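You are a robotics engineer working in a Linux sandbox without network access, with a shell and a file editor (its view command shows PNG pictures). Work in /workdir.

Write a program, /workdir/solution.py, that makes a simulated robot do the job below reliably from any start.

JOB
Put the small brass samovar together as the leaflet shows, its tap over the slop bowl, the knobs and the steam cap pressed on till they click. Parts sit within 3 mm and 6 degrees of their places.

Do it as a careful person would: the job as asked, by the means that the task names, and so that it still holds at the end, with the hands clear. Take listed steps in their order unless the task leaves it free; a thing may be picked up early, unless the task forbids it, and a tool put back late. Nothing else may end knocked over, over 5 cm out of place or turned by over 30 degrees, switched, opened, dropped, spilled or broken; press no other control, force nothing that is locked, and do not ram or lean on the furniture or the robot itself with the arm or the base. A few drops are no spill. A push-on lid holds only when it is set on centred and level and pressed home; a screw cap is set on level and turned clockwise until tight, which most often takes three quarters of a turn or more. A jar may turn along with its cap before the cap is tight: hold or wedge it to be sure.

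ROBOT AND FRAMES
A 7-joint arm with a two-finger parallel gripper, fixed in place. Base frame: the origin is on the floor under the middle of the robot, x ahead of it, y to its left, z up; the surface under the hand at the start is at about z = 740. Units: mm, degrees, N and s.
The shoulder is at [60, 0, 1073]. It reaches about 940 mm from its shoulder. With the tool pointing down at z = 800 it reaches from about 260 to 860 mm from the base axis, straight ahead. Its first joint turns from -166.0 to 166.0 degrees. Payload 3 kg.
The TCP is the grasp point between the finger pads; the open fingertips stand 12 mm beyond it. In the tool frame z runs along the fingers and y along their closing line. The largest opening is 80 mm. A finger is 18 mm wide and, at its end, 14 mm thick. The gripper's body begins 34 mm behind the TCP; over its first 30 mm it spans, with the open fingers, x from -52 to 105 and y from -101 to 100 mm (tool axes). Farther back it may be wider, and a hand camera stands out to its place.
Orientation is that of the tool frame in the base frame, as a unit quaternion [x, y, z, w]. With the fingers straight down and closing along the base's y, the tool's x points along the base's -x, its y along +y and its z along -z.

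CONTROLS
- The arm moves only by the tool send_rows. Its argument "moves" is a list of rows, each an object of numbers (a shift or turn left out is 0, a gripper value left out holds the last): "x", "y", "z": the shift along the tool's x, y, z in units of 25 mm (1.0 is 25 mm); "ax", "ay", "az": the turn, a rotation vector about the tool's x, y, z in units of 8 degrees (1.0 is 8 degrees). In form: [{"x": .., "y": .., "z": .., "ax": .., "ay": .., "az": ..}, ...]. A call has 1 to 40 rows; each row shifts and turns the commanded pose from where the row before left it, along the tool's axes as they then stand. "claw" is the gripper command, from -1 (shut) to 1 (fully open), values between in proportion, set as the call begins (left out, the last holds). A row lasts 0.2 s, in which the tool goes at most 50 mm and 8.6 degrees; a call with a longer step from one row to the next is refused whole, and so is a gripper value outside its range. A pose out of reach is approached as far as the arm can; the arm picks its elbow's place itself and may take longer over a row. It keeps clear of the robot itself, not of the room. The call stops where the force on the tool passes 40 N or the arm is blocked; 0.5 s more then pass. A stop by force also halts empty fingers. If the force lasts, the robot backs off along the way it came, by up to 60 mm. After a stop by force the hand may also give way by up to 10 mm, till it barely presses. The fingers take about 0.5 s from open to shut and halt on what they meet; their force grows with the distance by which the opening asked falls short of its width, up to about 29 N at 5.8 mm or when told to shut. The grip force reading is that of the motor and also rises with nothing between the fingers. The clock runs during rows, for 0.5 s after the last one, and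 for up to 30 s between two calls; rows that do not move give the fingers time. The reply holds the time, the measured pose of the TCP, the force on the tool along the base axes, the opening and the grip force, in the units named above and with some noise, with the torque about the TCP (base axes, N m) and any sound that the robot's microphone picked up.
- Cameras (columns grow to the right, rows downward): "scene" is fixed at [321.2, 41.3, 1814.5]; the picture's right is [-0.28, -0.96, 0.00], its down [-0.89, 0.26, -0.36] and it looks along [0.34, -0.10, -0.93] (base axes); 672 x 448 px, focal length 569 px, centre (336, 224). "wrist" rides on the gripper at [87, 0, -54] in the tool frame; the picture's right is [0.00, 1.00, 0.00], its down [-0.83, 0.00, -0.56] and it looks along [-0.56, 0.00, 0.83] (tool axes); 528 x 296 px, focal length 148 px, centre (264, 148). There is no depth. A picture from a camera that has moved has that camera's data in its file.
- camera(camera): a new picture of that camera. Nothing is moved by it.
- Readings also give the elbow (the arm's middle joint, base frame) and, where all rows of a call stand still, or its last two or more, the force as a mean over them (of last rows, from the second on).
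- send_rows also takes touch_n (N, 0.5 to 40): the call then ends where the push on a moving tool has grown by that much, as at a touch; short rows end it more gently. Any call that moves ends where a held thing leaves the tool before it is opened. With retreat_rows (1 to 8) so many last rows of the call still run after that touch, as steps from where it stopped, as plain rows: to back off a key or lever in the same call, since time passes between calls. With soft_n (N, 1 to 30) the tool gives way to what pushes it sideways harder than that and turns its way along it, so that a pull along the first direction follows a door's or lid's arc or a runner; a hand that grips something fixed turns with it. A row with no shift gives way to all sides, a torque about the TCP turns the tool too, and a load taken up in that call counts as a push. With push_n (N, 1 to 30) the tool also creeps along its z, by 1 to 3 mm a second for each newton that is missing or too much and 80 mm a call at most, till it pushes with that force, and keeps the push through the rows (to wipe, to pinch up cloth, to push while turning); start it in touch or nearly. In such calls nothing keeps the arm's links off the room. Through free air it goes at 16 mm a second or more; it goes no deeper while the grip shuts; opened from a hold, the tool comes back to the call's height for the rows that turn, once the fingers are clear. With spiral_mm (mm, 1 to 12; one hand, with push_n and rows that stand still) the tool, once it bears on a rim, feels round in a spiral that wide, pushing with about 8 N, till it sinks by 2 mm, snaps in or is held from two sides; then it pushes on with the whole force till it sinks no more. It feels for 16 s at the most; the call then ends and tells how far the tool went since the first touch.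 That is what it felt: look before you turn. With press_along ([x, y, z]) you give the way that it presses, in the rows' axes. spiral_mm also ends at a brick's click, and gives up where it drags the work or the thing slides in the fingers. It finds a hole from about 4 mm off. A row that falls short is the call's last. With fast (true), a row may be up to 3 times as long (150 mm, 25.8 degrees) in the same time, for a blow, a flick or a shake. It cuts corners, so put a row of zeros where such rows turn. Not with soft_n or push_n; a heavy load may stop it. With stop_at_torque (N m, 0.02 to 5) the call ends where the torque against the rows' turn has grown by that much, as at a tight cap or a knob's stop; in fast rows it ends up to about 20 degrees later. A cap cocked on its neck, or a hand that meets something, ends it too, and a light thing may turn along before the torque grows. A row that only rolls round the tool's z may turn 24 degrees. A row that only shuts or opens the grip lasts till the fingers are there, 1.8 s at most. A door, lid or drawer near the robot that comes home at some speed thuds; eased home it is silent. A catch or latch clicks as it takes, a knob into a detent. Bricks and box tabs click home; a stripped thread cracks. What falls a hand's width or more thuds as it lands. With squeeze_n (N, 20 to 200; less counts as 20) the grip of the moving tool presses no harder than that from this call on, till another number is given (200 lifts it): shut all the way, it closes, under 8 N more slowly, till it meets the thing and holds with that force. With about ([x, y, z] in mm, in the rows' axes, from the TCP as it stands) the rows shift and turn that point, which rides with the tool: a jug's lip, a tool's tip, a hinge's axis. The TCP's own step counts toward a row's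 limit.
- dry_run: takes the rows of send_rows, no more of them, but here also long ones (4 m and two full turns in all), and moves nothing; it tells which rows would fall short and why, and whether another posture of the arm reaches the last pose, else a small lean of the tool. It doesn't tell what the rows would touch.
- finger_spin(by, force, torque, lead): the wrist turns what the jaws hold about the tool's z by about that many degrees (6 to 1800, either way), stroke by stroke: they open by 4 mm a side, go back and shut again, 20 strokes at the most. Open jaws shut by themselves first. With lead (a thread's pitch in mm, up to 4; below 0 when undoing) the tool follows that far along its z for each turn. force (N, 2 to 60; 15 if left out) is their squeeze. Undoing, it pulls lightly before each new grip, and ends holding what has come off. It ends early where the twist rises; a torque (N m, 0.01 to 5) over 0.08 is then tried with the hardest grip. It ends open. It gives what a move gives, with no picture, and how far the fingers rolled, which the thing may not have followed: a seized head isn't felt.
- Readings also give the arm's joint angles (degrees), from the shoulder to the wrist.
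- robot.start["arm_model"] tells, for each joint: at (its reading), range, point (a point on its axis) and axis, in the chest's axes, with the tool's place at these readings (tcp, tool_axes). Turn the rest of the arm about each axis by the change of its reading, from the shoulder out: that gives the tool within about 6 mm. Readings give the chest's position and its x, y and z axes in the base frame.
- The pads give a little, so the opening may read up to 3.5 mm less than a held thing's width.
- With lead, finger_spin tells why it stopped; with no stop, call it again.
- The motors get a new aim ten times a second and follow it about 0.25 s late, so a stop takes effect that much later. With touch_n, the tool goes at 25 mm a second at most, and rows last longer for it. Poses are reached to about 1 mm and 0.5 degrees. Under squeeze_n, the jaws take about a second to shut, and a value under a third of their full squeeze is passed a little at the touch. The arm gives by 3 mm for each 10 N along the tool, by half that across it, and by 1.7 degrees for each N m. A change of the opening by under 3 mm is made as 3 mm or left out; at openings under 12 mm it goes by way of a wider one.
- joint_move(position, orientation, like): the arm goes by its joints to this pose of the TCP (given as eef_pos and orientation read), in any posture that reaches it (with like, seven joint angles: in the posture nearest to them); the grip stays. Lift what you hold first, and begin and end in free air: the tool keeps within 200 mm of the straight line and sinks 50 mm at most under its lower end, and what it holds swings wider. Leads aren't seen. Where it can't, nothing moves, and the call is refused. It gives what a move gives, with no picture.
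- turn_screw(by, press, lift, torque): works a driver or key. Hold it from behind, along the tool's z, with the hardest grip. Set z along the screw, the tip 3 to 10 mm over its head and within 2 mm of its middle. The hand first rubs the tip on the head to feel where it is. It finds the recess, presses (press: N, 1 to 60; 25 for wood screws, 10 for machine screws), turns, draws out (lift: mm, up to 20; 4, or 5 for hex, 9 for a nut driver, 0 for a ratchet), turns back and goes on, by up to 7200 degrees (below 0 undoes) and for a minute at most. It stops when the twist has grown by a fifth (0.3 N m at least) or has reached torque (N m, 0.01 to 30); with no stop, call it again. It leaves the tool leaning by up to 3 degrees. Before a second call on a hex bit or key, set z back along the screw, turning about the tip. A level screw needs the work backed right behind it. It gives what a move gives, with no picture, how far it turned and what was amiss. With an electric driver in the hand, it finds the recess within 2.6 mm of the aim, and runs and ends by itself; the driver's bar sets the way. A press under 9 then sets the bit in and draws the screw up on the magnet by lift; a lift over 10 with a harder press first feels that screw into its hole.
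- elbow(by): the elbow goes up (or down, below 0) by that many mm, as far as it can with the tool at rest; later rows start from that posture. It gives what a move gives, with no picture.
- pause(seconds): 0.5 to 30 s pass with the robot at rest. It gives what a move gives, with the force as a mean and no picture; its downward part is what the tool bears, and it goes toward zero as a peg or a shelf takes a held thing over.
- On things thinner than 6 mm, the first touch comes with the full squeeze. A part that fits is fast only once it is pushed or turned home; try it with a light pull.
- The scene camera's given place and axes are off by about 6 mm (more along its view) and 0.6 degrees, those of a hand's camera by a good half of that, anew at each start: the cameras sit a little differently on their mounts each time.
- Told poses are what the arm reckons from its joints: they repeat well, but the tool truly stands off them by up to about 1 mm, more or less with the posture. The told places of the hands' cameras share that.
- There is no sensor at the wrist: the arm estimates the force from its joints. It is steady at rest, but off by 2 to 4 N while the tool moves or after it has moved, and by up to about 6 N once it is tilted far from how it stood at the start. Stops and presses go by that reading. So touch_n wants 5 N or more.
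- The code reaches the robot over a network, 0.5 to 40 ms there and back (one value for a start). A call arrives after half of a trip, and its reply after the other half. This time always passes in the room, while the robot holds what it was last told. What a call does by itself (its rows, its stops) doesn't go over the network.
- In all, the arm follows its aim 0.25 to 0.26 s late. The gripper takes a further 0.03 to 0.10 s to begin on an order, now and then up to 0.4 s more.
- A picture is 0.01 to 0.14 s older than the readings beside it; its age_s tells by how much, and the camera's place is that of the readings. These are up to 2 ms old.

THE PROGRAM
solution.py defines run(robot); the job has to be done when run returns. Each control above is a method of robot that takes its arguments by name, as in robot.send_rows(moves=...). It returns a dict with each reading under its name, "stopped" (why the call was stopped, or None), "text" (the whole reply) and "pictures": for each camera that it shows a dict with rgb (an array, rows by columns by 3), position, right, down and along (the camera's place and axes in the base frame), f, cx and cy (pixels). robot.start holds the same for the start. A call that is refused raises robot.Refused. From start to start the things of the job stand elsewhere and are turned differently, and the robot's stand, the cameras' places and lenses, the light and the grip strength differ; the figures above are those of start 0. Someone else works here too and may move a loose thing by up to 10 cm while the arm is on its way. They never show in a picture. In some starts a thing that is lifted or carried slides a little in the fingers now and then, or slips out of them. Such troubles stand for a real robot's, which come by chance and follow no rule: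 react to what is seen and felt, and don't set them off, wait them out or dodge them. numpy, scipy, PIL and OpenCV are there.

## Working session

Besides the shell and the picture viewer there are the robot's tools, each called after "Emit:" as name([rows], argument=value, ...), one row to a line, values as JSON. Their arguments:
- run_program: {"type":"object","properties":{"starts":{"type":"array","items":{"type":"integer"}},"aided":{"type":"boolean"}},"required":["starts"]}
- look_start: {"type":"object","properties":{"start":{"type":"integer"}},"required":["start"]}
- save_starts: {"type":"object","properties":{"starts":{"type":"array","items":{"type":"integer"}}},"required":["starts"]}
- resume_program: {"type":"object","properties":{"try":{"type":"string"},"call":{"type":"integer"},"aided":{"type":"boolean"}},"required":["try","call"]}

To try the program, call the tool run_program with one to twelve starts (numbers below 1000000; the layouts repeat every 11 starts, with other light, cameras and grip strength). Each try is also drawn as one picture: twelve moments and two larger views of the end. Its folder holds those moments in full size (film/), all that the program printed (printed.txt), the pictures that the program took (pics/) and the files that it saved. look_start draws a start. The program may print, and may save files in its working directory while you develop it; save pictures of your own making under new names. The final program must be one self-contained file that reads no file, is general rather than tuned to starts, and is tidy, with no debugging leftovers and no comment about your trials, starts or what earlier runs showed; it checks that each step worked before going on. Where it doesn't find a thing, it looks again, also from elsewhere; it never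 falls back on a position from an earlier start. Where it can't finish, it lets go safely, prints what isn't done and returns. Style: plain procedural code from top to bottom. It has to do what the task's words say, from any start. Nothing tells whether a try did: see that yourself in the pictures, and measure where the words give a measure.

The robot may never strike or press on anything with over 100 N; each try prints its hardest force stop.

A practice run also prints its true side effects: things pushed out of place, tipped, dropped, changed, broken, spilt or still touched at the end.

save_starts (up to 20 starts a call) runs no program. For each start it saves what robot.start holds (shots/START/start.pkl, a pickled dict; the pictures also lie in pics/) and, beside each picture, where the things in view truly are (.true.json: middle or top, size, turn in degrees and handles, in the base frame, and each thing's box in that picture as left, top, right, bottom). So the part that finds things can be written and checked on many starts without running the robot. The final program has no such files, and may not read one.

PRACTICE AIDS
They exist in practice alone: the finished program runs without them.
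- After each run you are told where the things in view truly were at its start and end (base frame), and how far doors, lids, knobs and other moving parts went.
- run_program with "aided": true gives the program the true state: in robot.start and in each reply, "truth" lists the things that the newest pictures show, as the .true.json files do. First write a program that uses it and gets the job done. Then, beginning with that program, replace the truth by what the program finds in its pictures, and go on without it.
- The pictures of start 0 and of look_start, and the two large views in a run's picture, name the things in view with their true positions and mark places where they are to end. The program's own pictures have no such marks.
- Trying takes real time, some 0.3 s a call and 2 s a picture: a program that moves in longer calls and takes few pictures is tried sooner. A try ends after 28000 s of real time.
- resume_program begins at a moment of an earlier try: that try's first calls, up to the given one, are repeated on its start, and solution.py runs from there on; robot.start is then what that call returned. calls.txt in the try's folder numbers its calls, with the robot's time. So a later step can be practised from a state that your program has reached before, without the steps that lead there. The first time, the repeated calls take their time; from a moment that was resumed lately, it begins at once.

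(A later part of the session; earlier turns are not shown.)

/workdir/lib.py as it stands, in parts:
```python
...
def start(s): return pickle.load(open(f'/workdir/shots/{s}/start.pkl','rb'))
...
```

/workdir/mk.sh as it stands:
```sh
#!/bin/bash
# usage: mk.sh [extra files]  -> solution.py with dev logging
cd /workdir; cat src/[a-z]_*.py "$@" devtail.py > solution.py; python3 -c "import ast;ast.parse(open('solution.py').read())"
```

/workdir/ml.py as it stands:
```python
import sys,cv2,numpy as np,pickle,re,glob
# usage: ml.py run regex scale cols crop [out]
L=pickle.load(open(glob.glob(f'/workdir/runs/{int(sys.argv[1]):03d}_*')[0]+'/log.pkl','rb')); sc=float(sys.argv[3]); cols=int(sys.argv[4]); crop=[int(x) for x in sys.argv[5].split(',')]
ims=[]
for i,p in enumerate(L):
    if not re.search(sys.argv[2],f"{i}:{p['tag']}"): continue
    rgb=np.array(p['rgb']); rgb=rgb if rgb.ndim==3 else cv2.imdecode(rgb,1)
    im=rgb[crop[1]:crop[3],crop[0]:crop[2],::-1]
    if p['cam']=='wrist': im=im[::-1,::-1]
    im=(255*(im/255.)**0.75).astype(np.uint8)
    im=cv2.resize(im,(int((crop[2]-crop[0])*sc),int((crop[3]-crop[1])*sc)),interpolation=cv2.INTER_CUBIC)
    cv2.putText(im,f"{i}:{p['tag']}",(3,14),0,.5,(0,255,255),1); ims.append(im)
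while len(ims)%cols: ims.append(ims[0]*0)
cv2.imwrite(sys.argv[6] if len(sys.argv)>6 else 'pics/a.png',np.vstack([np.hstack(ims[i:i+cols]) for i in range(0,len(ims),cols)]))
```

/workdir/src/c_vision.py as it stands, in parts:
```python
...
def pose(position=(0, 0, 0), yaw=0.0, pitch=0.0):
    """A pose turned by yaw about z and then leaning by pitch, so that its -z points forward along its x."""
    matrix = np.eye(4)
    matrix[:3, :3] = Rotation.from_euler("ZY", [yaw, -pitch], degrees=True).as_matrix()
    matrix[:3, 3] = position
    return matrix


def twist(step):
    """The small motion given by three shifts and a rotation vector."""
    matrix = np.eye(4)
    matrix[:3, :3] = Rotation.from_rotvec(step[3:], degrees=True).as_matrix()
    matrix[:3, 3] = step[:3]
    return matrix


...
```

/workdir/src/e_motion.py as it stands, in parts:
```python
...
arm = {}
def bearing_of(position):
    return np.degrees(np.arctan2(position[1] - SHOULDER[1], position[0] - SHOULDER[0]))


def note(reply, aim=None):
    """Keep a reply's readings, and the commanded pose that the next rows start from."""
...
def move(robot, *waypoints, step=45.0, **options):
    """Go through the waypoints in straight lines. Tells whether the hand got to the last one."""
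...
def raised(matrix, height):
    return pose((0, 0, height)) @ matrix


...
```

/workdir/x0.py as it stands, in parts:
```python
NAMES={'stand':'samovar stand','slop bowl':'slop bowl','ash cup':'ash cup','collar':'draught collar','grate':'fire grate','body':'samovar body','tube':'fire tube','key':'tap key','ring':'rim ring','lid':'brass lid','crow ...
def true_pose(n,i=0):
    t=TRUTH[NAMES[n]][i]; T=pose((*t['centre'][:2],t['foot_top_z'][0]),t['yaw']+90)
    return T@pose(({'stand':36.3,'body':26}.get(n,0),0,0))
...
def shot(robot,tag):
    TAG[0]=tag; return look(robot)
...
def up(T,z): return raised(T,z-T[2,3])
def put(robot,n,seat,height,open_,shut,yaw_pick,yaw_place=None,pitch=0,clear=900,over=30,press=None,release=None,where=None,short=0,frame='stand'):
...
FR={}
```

View /workdir/pics/a.png

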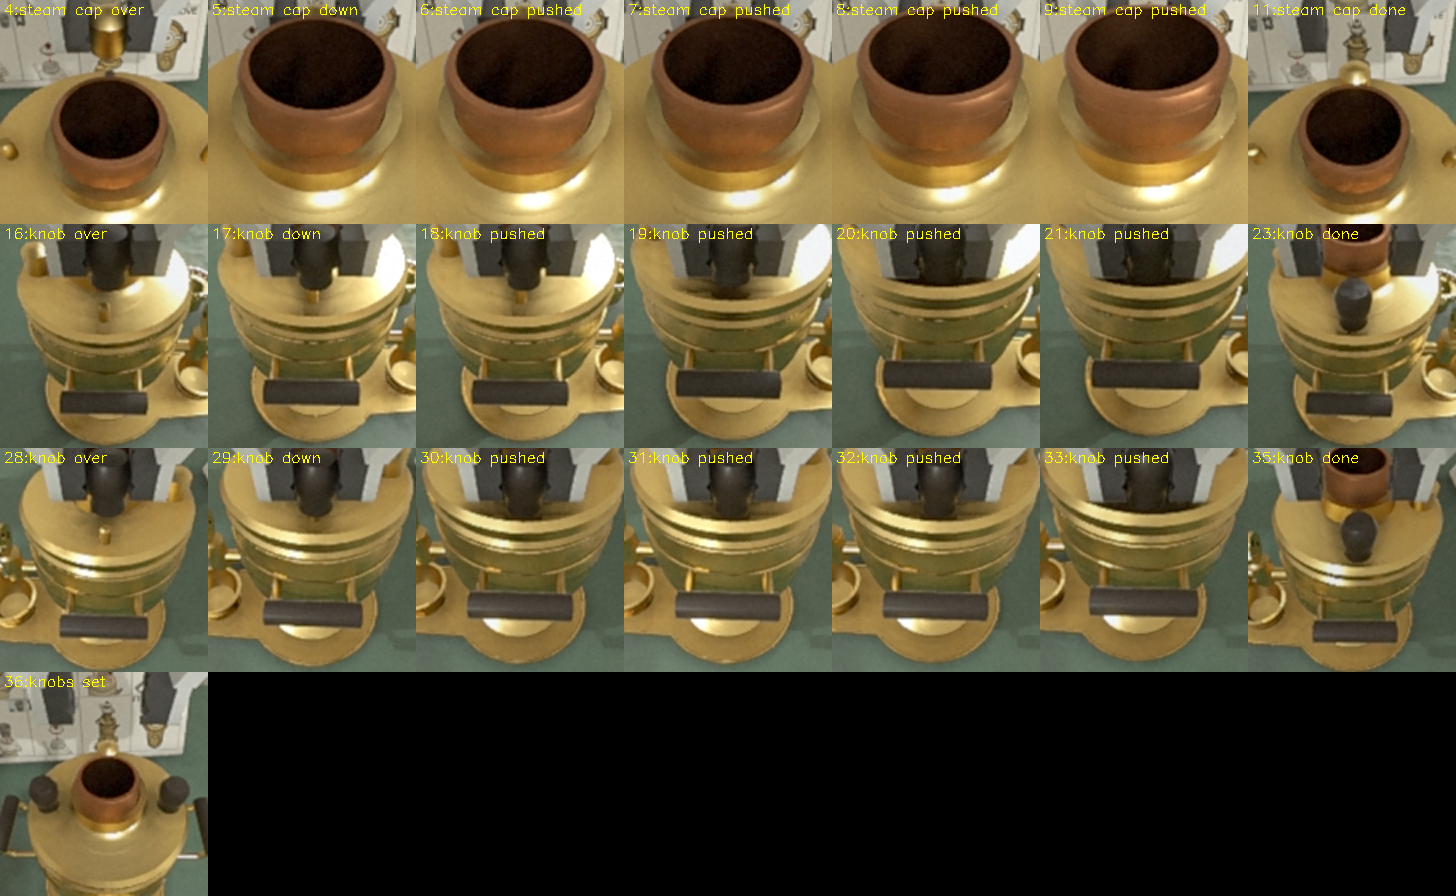

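```bash
cd /workdir && cat > x2.py <<'E'
def run(robot):
    note(robot.start); arm['mount']=twist(np.array([2.2,-2,4.2,.25,-.15,-.15]))
    note(robot.joint_move(position=[650.,-100,1000],orientation=[0.,1,0,0],like=[-10,15,0,110,0,55,-10]),pose((650,-100,1000)))
    FR['stand']=pose((752.6,11.4,740),0)
    at=lambda x,y,z: pose((x,y,z))
    put(robot,'crown',at(0,0,176),36,78,0,-10,0,clear=985,over=25,release=72)
    move(robot,pose((750,12,1015))); shot(robot,'crown set')
    put(robot,'teapot',at(0,0,205),59,66,0,90,clear=1040,over=25,release=62)
    for y in (90,45,0,-45):
        move(robot,pose((750,12,1060),y)); shot(robot,'teapot set')
    put(robot,'sieve',at(0,0,232),38,65,0,-30,0,clear=1055,over=40,release=60)
    put(robot,'china lid',at(0,0,265),28,35,0,-30,0,clear=1055,over=20,release=30)
    for y in (0,-45,-90):
        move(robot,pose((720,12,1090),y)); shot(robot,'all set')
    move(robot,pose((620,12,1050),0,20)); shot(robot,'all set')
    move(robot,pose((600,12,950),0,30)); shot(robot,'all set')
    move(robot,pose((500,-200,1100),0)); TAG[0]='scene'; robot.camera(camera='scene')
E
./mk.sh x0.py x2.py
```

```text
(no output)
```

Emit:
resume_program(try="013_start4", call=272, aided=true)

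```text
start 4: the program ran to its end; ended at 410 s after 91 calls; force stops 0; side effects: none; picture: runs/014_start4/film.png
truly, at the start (base frame, mm): samovar stand middle [713.0, 12.0, 753.0], turned -90.0 degrees; slop bowl middle [534.0, 45.0, 753.0], turned -121.0 degrees; ash cup middle [550.0, 252.0, 751.0], turned -117.0 degrees; draught collar middle [465.0, 249.0, 762.0], turned -129.0 degrees; fire grate middle [574.0, 439.0, 751.0], turned -67.0 degrees; samovar body middle [753.0, 223.0, 788.0], turned -85.0 degrees; fire tube middle [844.0, 363.0, 808.0], turned -93.0 degrees; tap key middle [534.0, -88.0, 772.0], turned -118.0 degrees; rim ring middle [840.0, -166.0, 748.0], turned -87.0 degrees; brass lid middle [834.0, -345.0, 753.0], turned -88.0 degrees; samovar crown middle [630.0, -126.0, 760.0], turned -60.0 degrees; flowered teapot middle [705.0, -258.0, 768.0], turned -87.0 degrees; leaf sieve middle [674.0, -432.0, 760.0], turned -105.0 degrees; china lid middle [532.0, -388.0, 754.0], turned -84.0 degrees; lid knob middle [628.0, -224.0, 751.0], turned -82.0 degrees; lid knob middle [484.0, -168.0, 751.0], turned -109.0 degrees
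truly, at the end (base frame, mm): samovar stand middle [713.0, 12.0, 753.0], turned -90.0 degrees; slop bowl middle [647.0, 12.0, 757.0], turned -78.0 degrees; draught collar middle [751.0, 12.0, 778.0], turned -149.0 degrees; samovar body middle [726.0, 13.0, 838.0], turned -91.0 degrees; tap key middle [668.0, 13.0, 842.0], turned -91.0 degrees; rim ring middle [753.0, 12.0, 887.0], turned -74.0 degrees; brass lid middle [753.0, 11.0, 903.0], turned -91.0 degrees; samovar crown middle [753.0, 11.0, 936.0], turned -47.0 degrees; flowered teapot middle [753.0, 12.0, 974.0], turned -89.0 degrees; leaf sieve middle [752.0, 11.0, 992.0], turned -76.0 degrees; china lid middle [751.0, 11.0, 1019.0], turned -55.0 degrees; lid knob middle [753.0, 52.0, 912.0], turned -130.0 degrees; lid knob middle [753.0, -30.0, 912.0], turned -17.0 degrees; steam cap middle [794.0, 10.0, 910.0], turned -64.0 degrees; key block middle [534.0, -89.0, 753.0], turned -118.0 degrees
0
   [63] send_ {'claw': -0.125} t 382.2 [533.8, -389.7, 828.7] F [-0.6, 0.1, -2.3] M [-0.1, 0.01, -0.07] w 35.1 0.0 q [-27, 32, -12, 113, 12, 36, -17] |  
   [65] send_ {} t 383.2 [534.0, -389.0, 793.3] F [0.1, -0.5, -1.7] M [-0.05, -0.03, 0.02] w 35.1 0.1 q [-28, 36, -11, 112, 13, 32, -18] |  
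  seen [ 532.82 -387.68  740.  ] yaw 6.0 tilt 0.0 0.27
   [67] send_ {'touch_n': 10} t 385.2 [533.9, -388.6, 768.6] F [0.6, 1.2, -3.0] M [-0.11, 0.0, 0.13] w 35.1 0.0 q [-29, 39, -10, 111, 13, 30, -18] |  
   [68] send_ {'claw': -1.0} t 386.5 [533.8, -388.6, 768.5] F [0.4, 1.1, -3.2] M [-0.1, 0.0, 0.12] w 13.8 29.8 q [-29, 39, -10, 111, 13, 30, -18] |  
   [70] send_ {} t 387.9 [533.5, -389.2, 798.3] F [0.1, 1.1, -2.9] M [-0.16, -0.01, -0.14] w 13.5 29.8 q [-28, 36, -11, 112, 12, 33, -18] |  
   [72] send_ {} t 393.5 [752.8, 11.6, 1052.9] F [-0.7, 1.0, -4.0] M [-0.19, -0.11, 0.13] w 13.5 30.0 q [0, 27, 2, 84, -1, 69, 1] |  
   [74] send_ {'touch_n': 8} t 395.9 [753.1, 11.6, 1036.8] F [0.1, 0.7, -1.8] M [-0.11, -0.04, 0.1] w 13.5 30.3 q [0, 27, 2, 85, -1, 67, 1] | stopped in row 9: the force on the tool changed by as much as was asked; the commanded pos 
  reached seat z 1008.8 expected 1005.0
   [76] send_ {'claw': -0.25} t 397.3 [753.1, 11.7, 1036.8] F [0.0, 0.7, -2.3] M [-0.09, -0.04, 0.12] w 29.7 0.0 q [0, 27, 2, 85, -1, 67, 1] |  
   [78] send_ {} t 398.7 [752.8, 11.5, 1086.9] F [0.9, 0.7, -4.3] M [-0.24, 0.11, -0.13] w 29.7 0.1 q [0, 26, 2, 80, -1, 74, 1] |  
  truth [{'centre': [751.0, 11.0, 1019.0], 'yaw': -55.0, 'tilt': 0, 'foot_top_z': [1005.0, 1033.0]}]
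  truth [{'centre': [713.0, 12.0, 753.0], 'yaw': -90.0, 'tilt': 0, 'foot_top_z': [740.0, 766.0]}]
   [80] send_ {} t 399.5 [719.7, 11.7, 1089.1] F [1.6, 2.1, -3.4] M [-0.27, 0.13, 0.14] w 29.7 0.0 q [0, 19, 2, 90, -1, 71, 1] |  
   [82] send_ {} t 401.3 [719.6, 11.7, 1090.1] F [1.2, 1.6, -3.8] M [-0.19, 0.12, 0.02] w 29.7 0.0 q [4, 19, -4, 90, 1, 71, 46] |  
   [84] send_ {} t 403.1 [720.0, 12.0, 1089.7] F [0.0, 1.3, -1.7] M [-0.11, -0.11, -0.05] w 29.7 0.0 q [8, 20, -9, 90, 3, 71, 90] |  
   [86] send_ {} t 406.5 [619.4, 11.6, 1050.3] F [2.0, 0.2, -2.4] M [0.08, 0.07, 0.01] w 29.7 0.0 q [6, -5, -4, 134, -2, 31, 3] |  
   [88] send_ {} t 407.6 [599.8, 11.3, 950.1] F [0.9, 1.1, -2.3] M [-0.16, -0.19, -0.16] w 29.7 0.1 q [6, 4, -6, 148, -6, -2, 7] |  
   [90] send_ {} t 409.8 [499.2, -200.2, 1100.8] F [0.1, 2.1, -2.7] M [-0.3, -0.05, 0.04] w 29.7 0.1 q [-10, -13, -14, 128, -3, 64, -22] |  
pictures 43 cpu 2
```

```bash
cd /workdir; cut -c1-200 runs/014_start4/printed.txt | grep -E 'push|reached|truth|=====|touch|DROP|seen' | head -50; python3 ml.py 14 '(pre|over|down|done|set)' 1.4 7 184,70,344,260
```

```text
===== crown [ 630. -126.  740.] yaw 30.0 tilt 0.0
  seen [ 629.7  -125.88  740.  ] yaw 30.0 tilt 0.0 0.35
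   [6] send_ {'touch_n': 10} t 316.3 [629.9, -125.8, 776.3] F [0.2, 1.5, -1.6] M [-0.2, -0.07, -0.02] w 77.7 0.1 q [-10, 34, -2, 118, 2, 27, -4] |  
   [13] send_ {'touch_n': 8} t 325.6 [753.2, 11.0, 952.4] F [1.6, 3.3, -2.6] M [-0.37, 0.16, 0.14] w 57.9 29.3 q [-1, 32, 2, 91, -1, 57, 2] | stopped in row 10: the force on the tool changed by as muc
  reached seat z 916.4 expected 916.0
  truth [{'centre': [753.0, 10.0, 936.0], 'yaw': -47.0, 'tilt': 0, 'foot_top_z': [916.0, 956.0]}]
  truth [{'centre': [713.0, 12.0, 753.0], 'yaw': -90.0, 'tilt': 0, 'foot_top_z': [740.0, 766.0]}]
===== teapot [ 705. -257.  740.] yaw 3.0 tilt 0.0
  seen [ 704.9  -256.97  740.  ] yaw 2.2 tilt 0.0 0.2
   [25] send_ {'touch_n': 10} t 336.7 [704.5, -256.7, 799.9] F [1.7, 1.4, -1.8] M [-0.17, 0.13, 0.11] w 66.0 0.0 q [-27, 46, 7, 91, -7, 43, -110] |  
   [32] send_ {'touch_n': 8} t 346.4 [752.0, 12.1, 1005.9] F [1.0, 1.0, -1.4] M [-0.24, 0.2, 0.05] w 47.1 30.1 q [-11, 29, 14, 88, -8, 64, -85] | stopped in row 10: the force on the tool changed by as
  reached seat z 946.9 expected 945.0
  truth [{'centre': [752.0, 12.0, 974.0], 'yaw': -90.0, 'tilt': 0, 'foot_top_z': [946.0, 1002.0]}]
  truth [{'centre': [713.0, 12.0, 753.0], 'yaw': -90.0, 'tilt': 0, 'foot_top_z': [740.0, 766.0]}]
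===== sieve [ 674. -432.  740.] yaw -15.0 tilt 0.0
  seen [ 674.4  -431.63  740.  ] yaw -15.0 tilt 0.0 0.37
   [50] send_ {'touch_n': 10} t 362.9 [671.5, -432.6, 778.5] F [0.5, 0.8, -1.1] M [-0.17, 0.01, -0.03] w 65.1 0.0 q [-29, 59, -9, 71, 10, 51, -10] |  
   [57] send_ {'touch_n': 8} t 374.6 [752.6, 11.0, 1014.4] F [1.1, 2.0, -1.5] M [-0.21, 0.14, -0.09] w 44.1 30.1 q [-1, 28, 2, 87, -1, 65, 2] | stopped in row 15: the force on the tool changed by as m
  reached seat z 976.4 expected 972.0
  truth [{'centre': [754.0, 11.0, 992.0], 'yaw': -76.0, 'tilt': 0, 'foot_top_z': [972.0, 1012.0]}]
  truth [{'centre': [713.0, 12.0, 753.0], 'yaw': -90.0, 'tilt': 0, 'foot_top_z': [740.0, 766.0]}]
===== china lid [ 532. -388.  740.] yaw 6.0 tilt 0.0
  seen [ 532.82 -387.68  740.  ] yaw 6.0 tilt 0.0 0.27
   [67] send_ {'touch_n': 10} t 385.2 [533.9, -388.6, 768.6] F [0.6, 1.2, -3.0] M [-0.11, 0.0, 0.13] w 35.1 0.0 q [-29, 39, -10, 111, 13, 30, -18] |  
   [74] send_ {'touch_n': 8} t 395.9 [753.1, 11.6, 1036.8] F [0.1, 0.7, -1.8] M [-0.11, -0.04, 0.1] w 13.5 30.3 q [0, 27, 2, 85, -1, 67, 1] | stopped in row 9: the force on the tool changed by as much
  reached seat z 1008.8 expected 1005.0
  truth [{'centre': [751.0, 11.0, 1019.0], 'yaw': -55.0, 'tilt': 0, 'foot_top_z': [1005.0, 1033.0]}]
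  truth [{'centre': [713.0, 12.0, 753.0], 'yaw': -90.0, 'tilt': 0, 'foot_top_z': [740.0, 766.0]}]
```

View /workdir/pics/a.png

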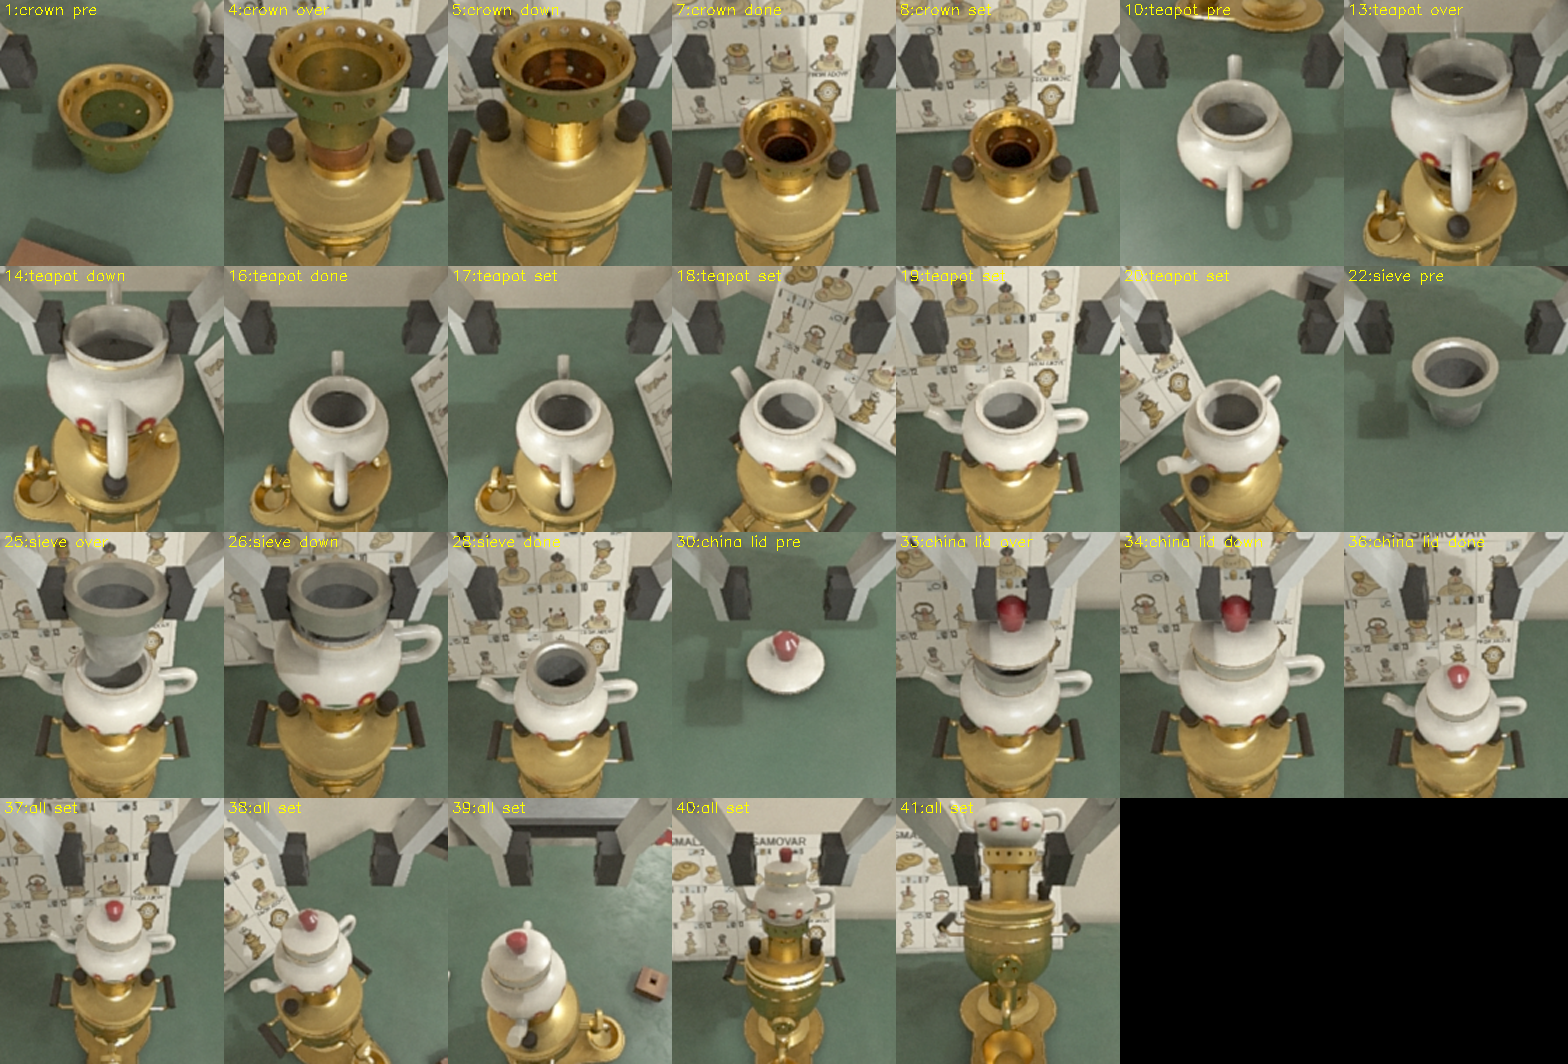

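View /workdir/runs/014_start4/film.png

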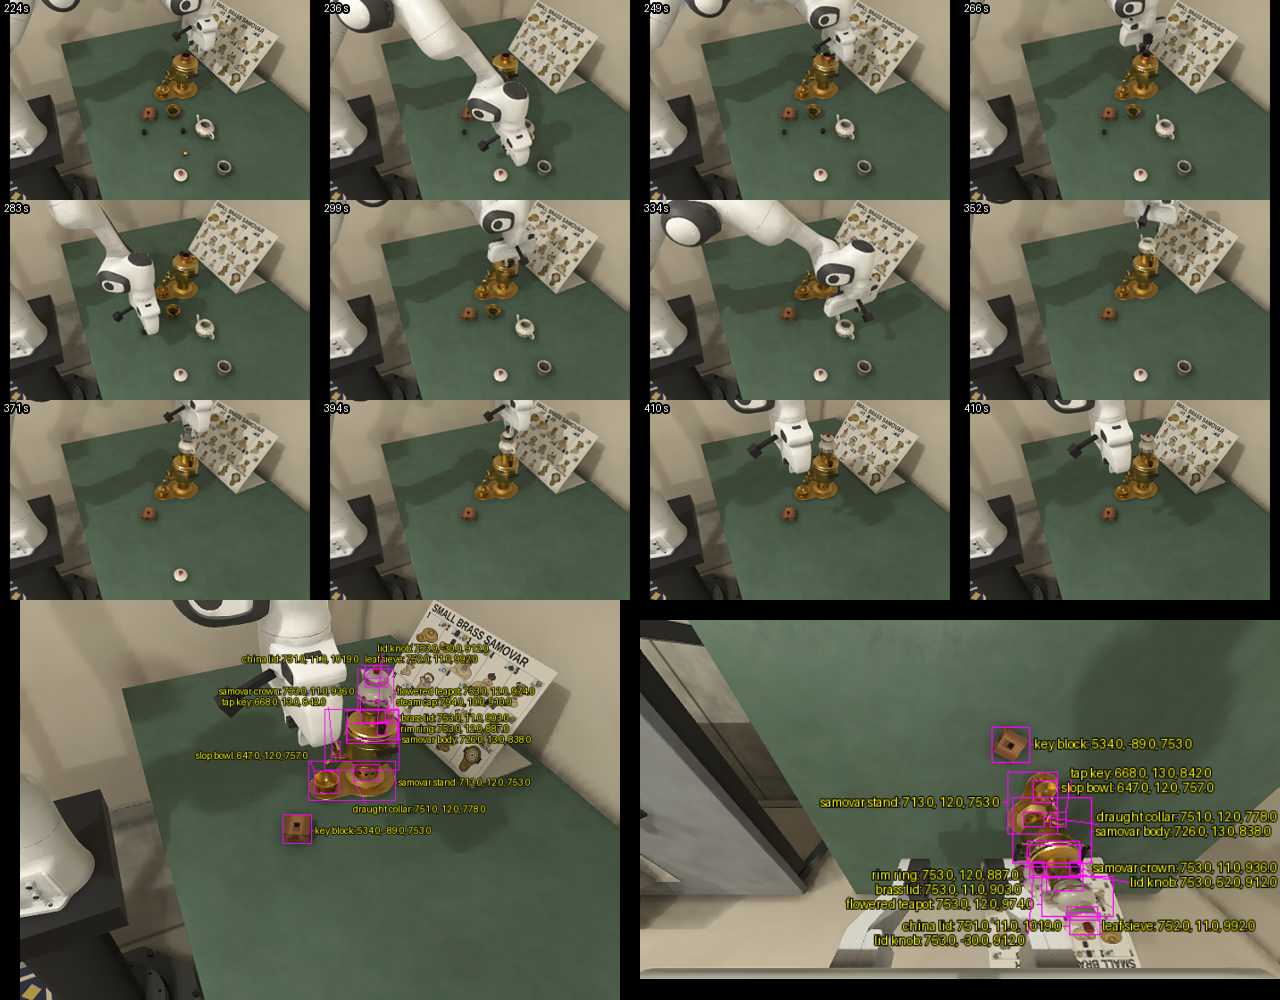

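```bash
cd /workdir && python3 - <<'E'
import pickle
for i in range(11):
    s=pickle.load(open(f'shots/{i}/start.pkl','rb')); print(i,s['chest position'],s['eef_pos'],s['arm_model']['point'][0],s['joint angles'])
E
cat > x2.py <<'E'
VERBOSE=False
HEIGHT={'slop bowl':22,'ash cup':22,'collar':38,'grate':19,'body':91,'key':43,'tube':128,'ring':18,'lid':27,'crown':36,'teapot':59,'sieve':42,'china lid':26,'knob':19}
def run(robot):
    global VERBOSE; VERBOSE=False
    note(robot.start); arm['mount']=np.eye(4); shot(robot,'start')
    for x,y in ((560,-280),(560,0),(560,280),(770,280),(780,0),(770,-280)):
        move(robot,pose((x,y,970))); shot(robot,'survey')
    S=true_pose('stand')
    move(robot,pose((S[0,3],S[1,3],960))); shot(robot,'calib')
    for yaw,h,fwd in ((0,830,0),(0,850,40),(-80,850,0),(-80,900,60),(80,900,60),(80,850,0),(170,850,0),(170,900,70)):
        move(robot,pose((S[0,3],S[1,3],h),yaw)@pose((fwd,0,0))); shot(robot,'calib')
    move(robot,pose((650,0,950)))
    note(robot.joint_move(position=[650.,0,950],orientation=[0.,1,0,0],like=[0,15,0,115,0,50,0]),pose((650,0,950)))
    todo=[(n,i,true_pose(n,i)) for n in HEIGHT for i in range(len(TRUTH.get(NAMES[n],[])))]
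    todo.sort(key=lambda e:bearing_of(e[2][:3,3]))
    for n,i,T in todo:
        r=np.hypot(T[0,3]-60,T[1,3])+60; pitch=np.clip((r-845)/3.1,0,32)
        g=pose(T[:3,3]+(0,0,HEIGHT[n]),bearing_of(T[:3,3]),pitch)
        move(robot,up(arm['aim'],max(915,arm['aim'][2,3])),up(g,max(915,g[2,3]+90)),raised(g,90)); shot(robot,n+' far')
        if abs(bearing_of(T[:3,3]))<90 and (T[1,3]<100 or n in('body','tube')):
            move(robot,raised(g,35),step=15); shot(robot,n+' pre')
    move(robot,up(arm['aim'],1000))
E
./mk.sh x0.py x2.py
```

```text
0 [0.1, 0.0, 1073.1] [353.3, -238.7, 1074.3] [60.0, 0.0, 0.0] [-23.4, -31.2, -14.6, 147.9, -8.4, 62.8, -32.1]
1 [-0.0, 0.0, 1073.0] [468.4, 56.5, 1020.6] [60.0, 0.0, 0.0] [7.4, -19.8, 0.5, 147.7, 0.2, 52.1, 7.7]
2 [0.2, -0.1, 1072.9] [403.9, -79.7, 1044.2] [60.0, 0.0, 0.0] [-12.2, -33.4, -0.8, 155.0, -0.5, 58.4, -12.6]
3 [0.1, 0.1, 1073.2] [453.9, -53.5, 986.1] [60.0, 0.0, 0.0] [-6.6, -19.1, -1.1, 152.8, -0.5, 46.3, -7.3]
4 [0.0, -0.1, 1072.8] [496.6, -134.2, 1081.4] [60.0, 0.0, 0.0] [-1.4, -16.6, -14.7, 134.6, -4.7, 61.6, -13.4]
5 [-0.2, 0.0, 1072.8] [498.6, -107.4, 995.4] [60.0, 0.0, 0.0] [16.4, -12.2, -30.0, 142.7, -8.3, 48.1, -7.6]
6 [0.2, 0.2, 1073.2] [474.4, 152.2, 1018.6] [60.0, 0.0, 0.0] [19.9, -14.3, 0.3, 142.8, 0.1, 51.6, 20.1]
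7 [-0.1, 0.1, 1072.9] [449.9, -11.3, 1064.2] [60.0, 0.0, 0.0] [0.0, -27.4, -1.6, 147.3, -0.8, 60.0, -0.9]
8 [-0.1, -0.1, 1072.9] [422.7, 366.7, 998.9] [60.0, 0.0, 0.0] [44.5, -0.4, 0.8, 130.4, 0.0, 50.0, 45.1]
9 [-0.1, 0.0, 1072.8] [388.6, 290.5, 1059.2] [60.0, 0.0, 0.0] [41.4, -18.0, 0.0, 139.9, 0.0, 58.1, 41.4]
10 [0.1, -0.2, 1072.9] [446.5, 128.5, 1057.9] [60.0, 0.0, 0.0] [16.1, -23.6, 2.2, 145.1, 1.0, 58.5, 17.5]
```

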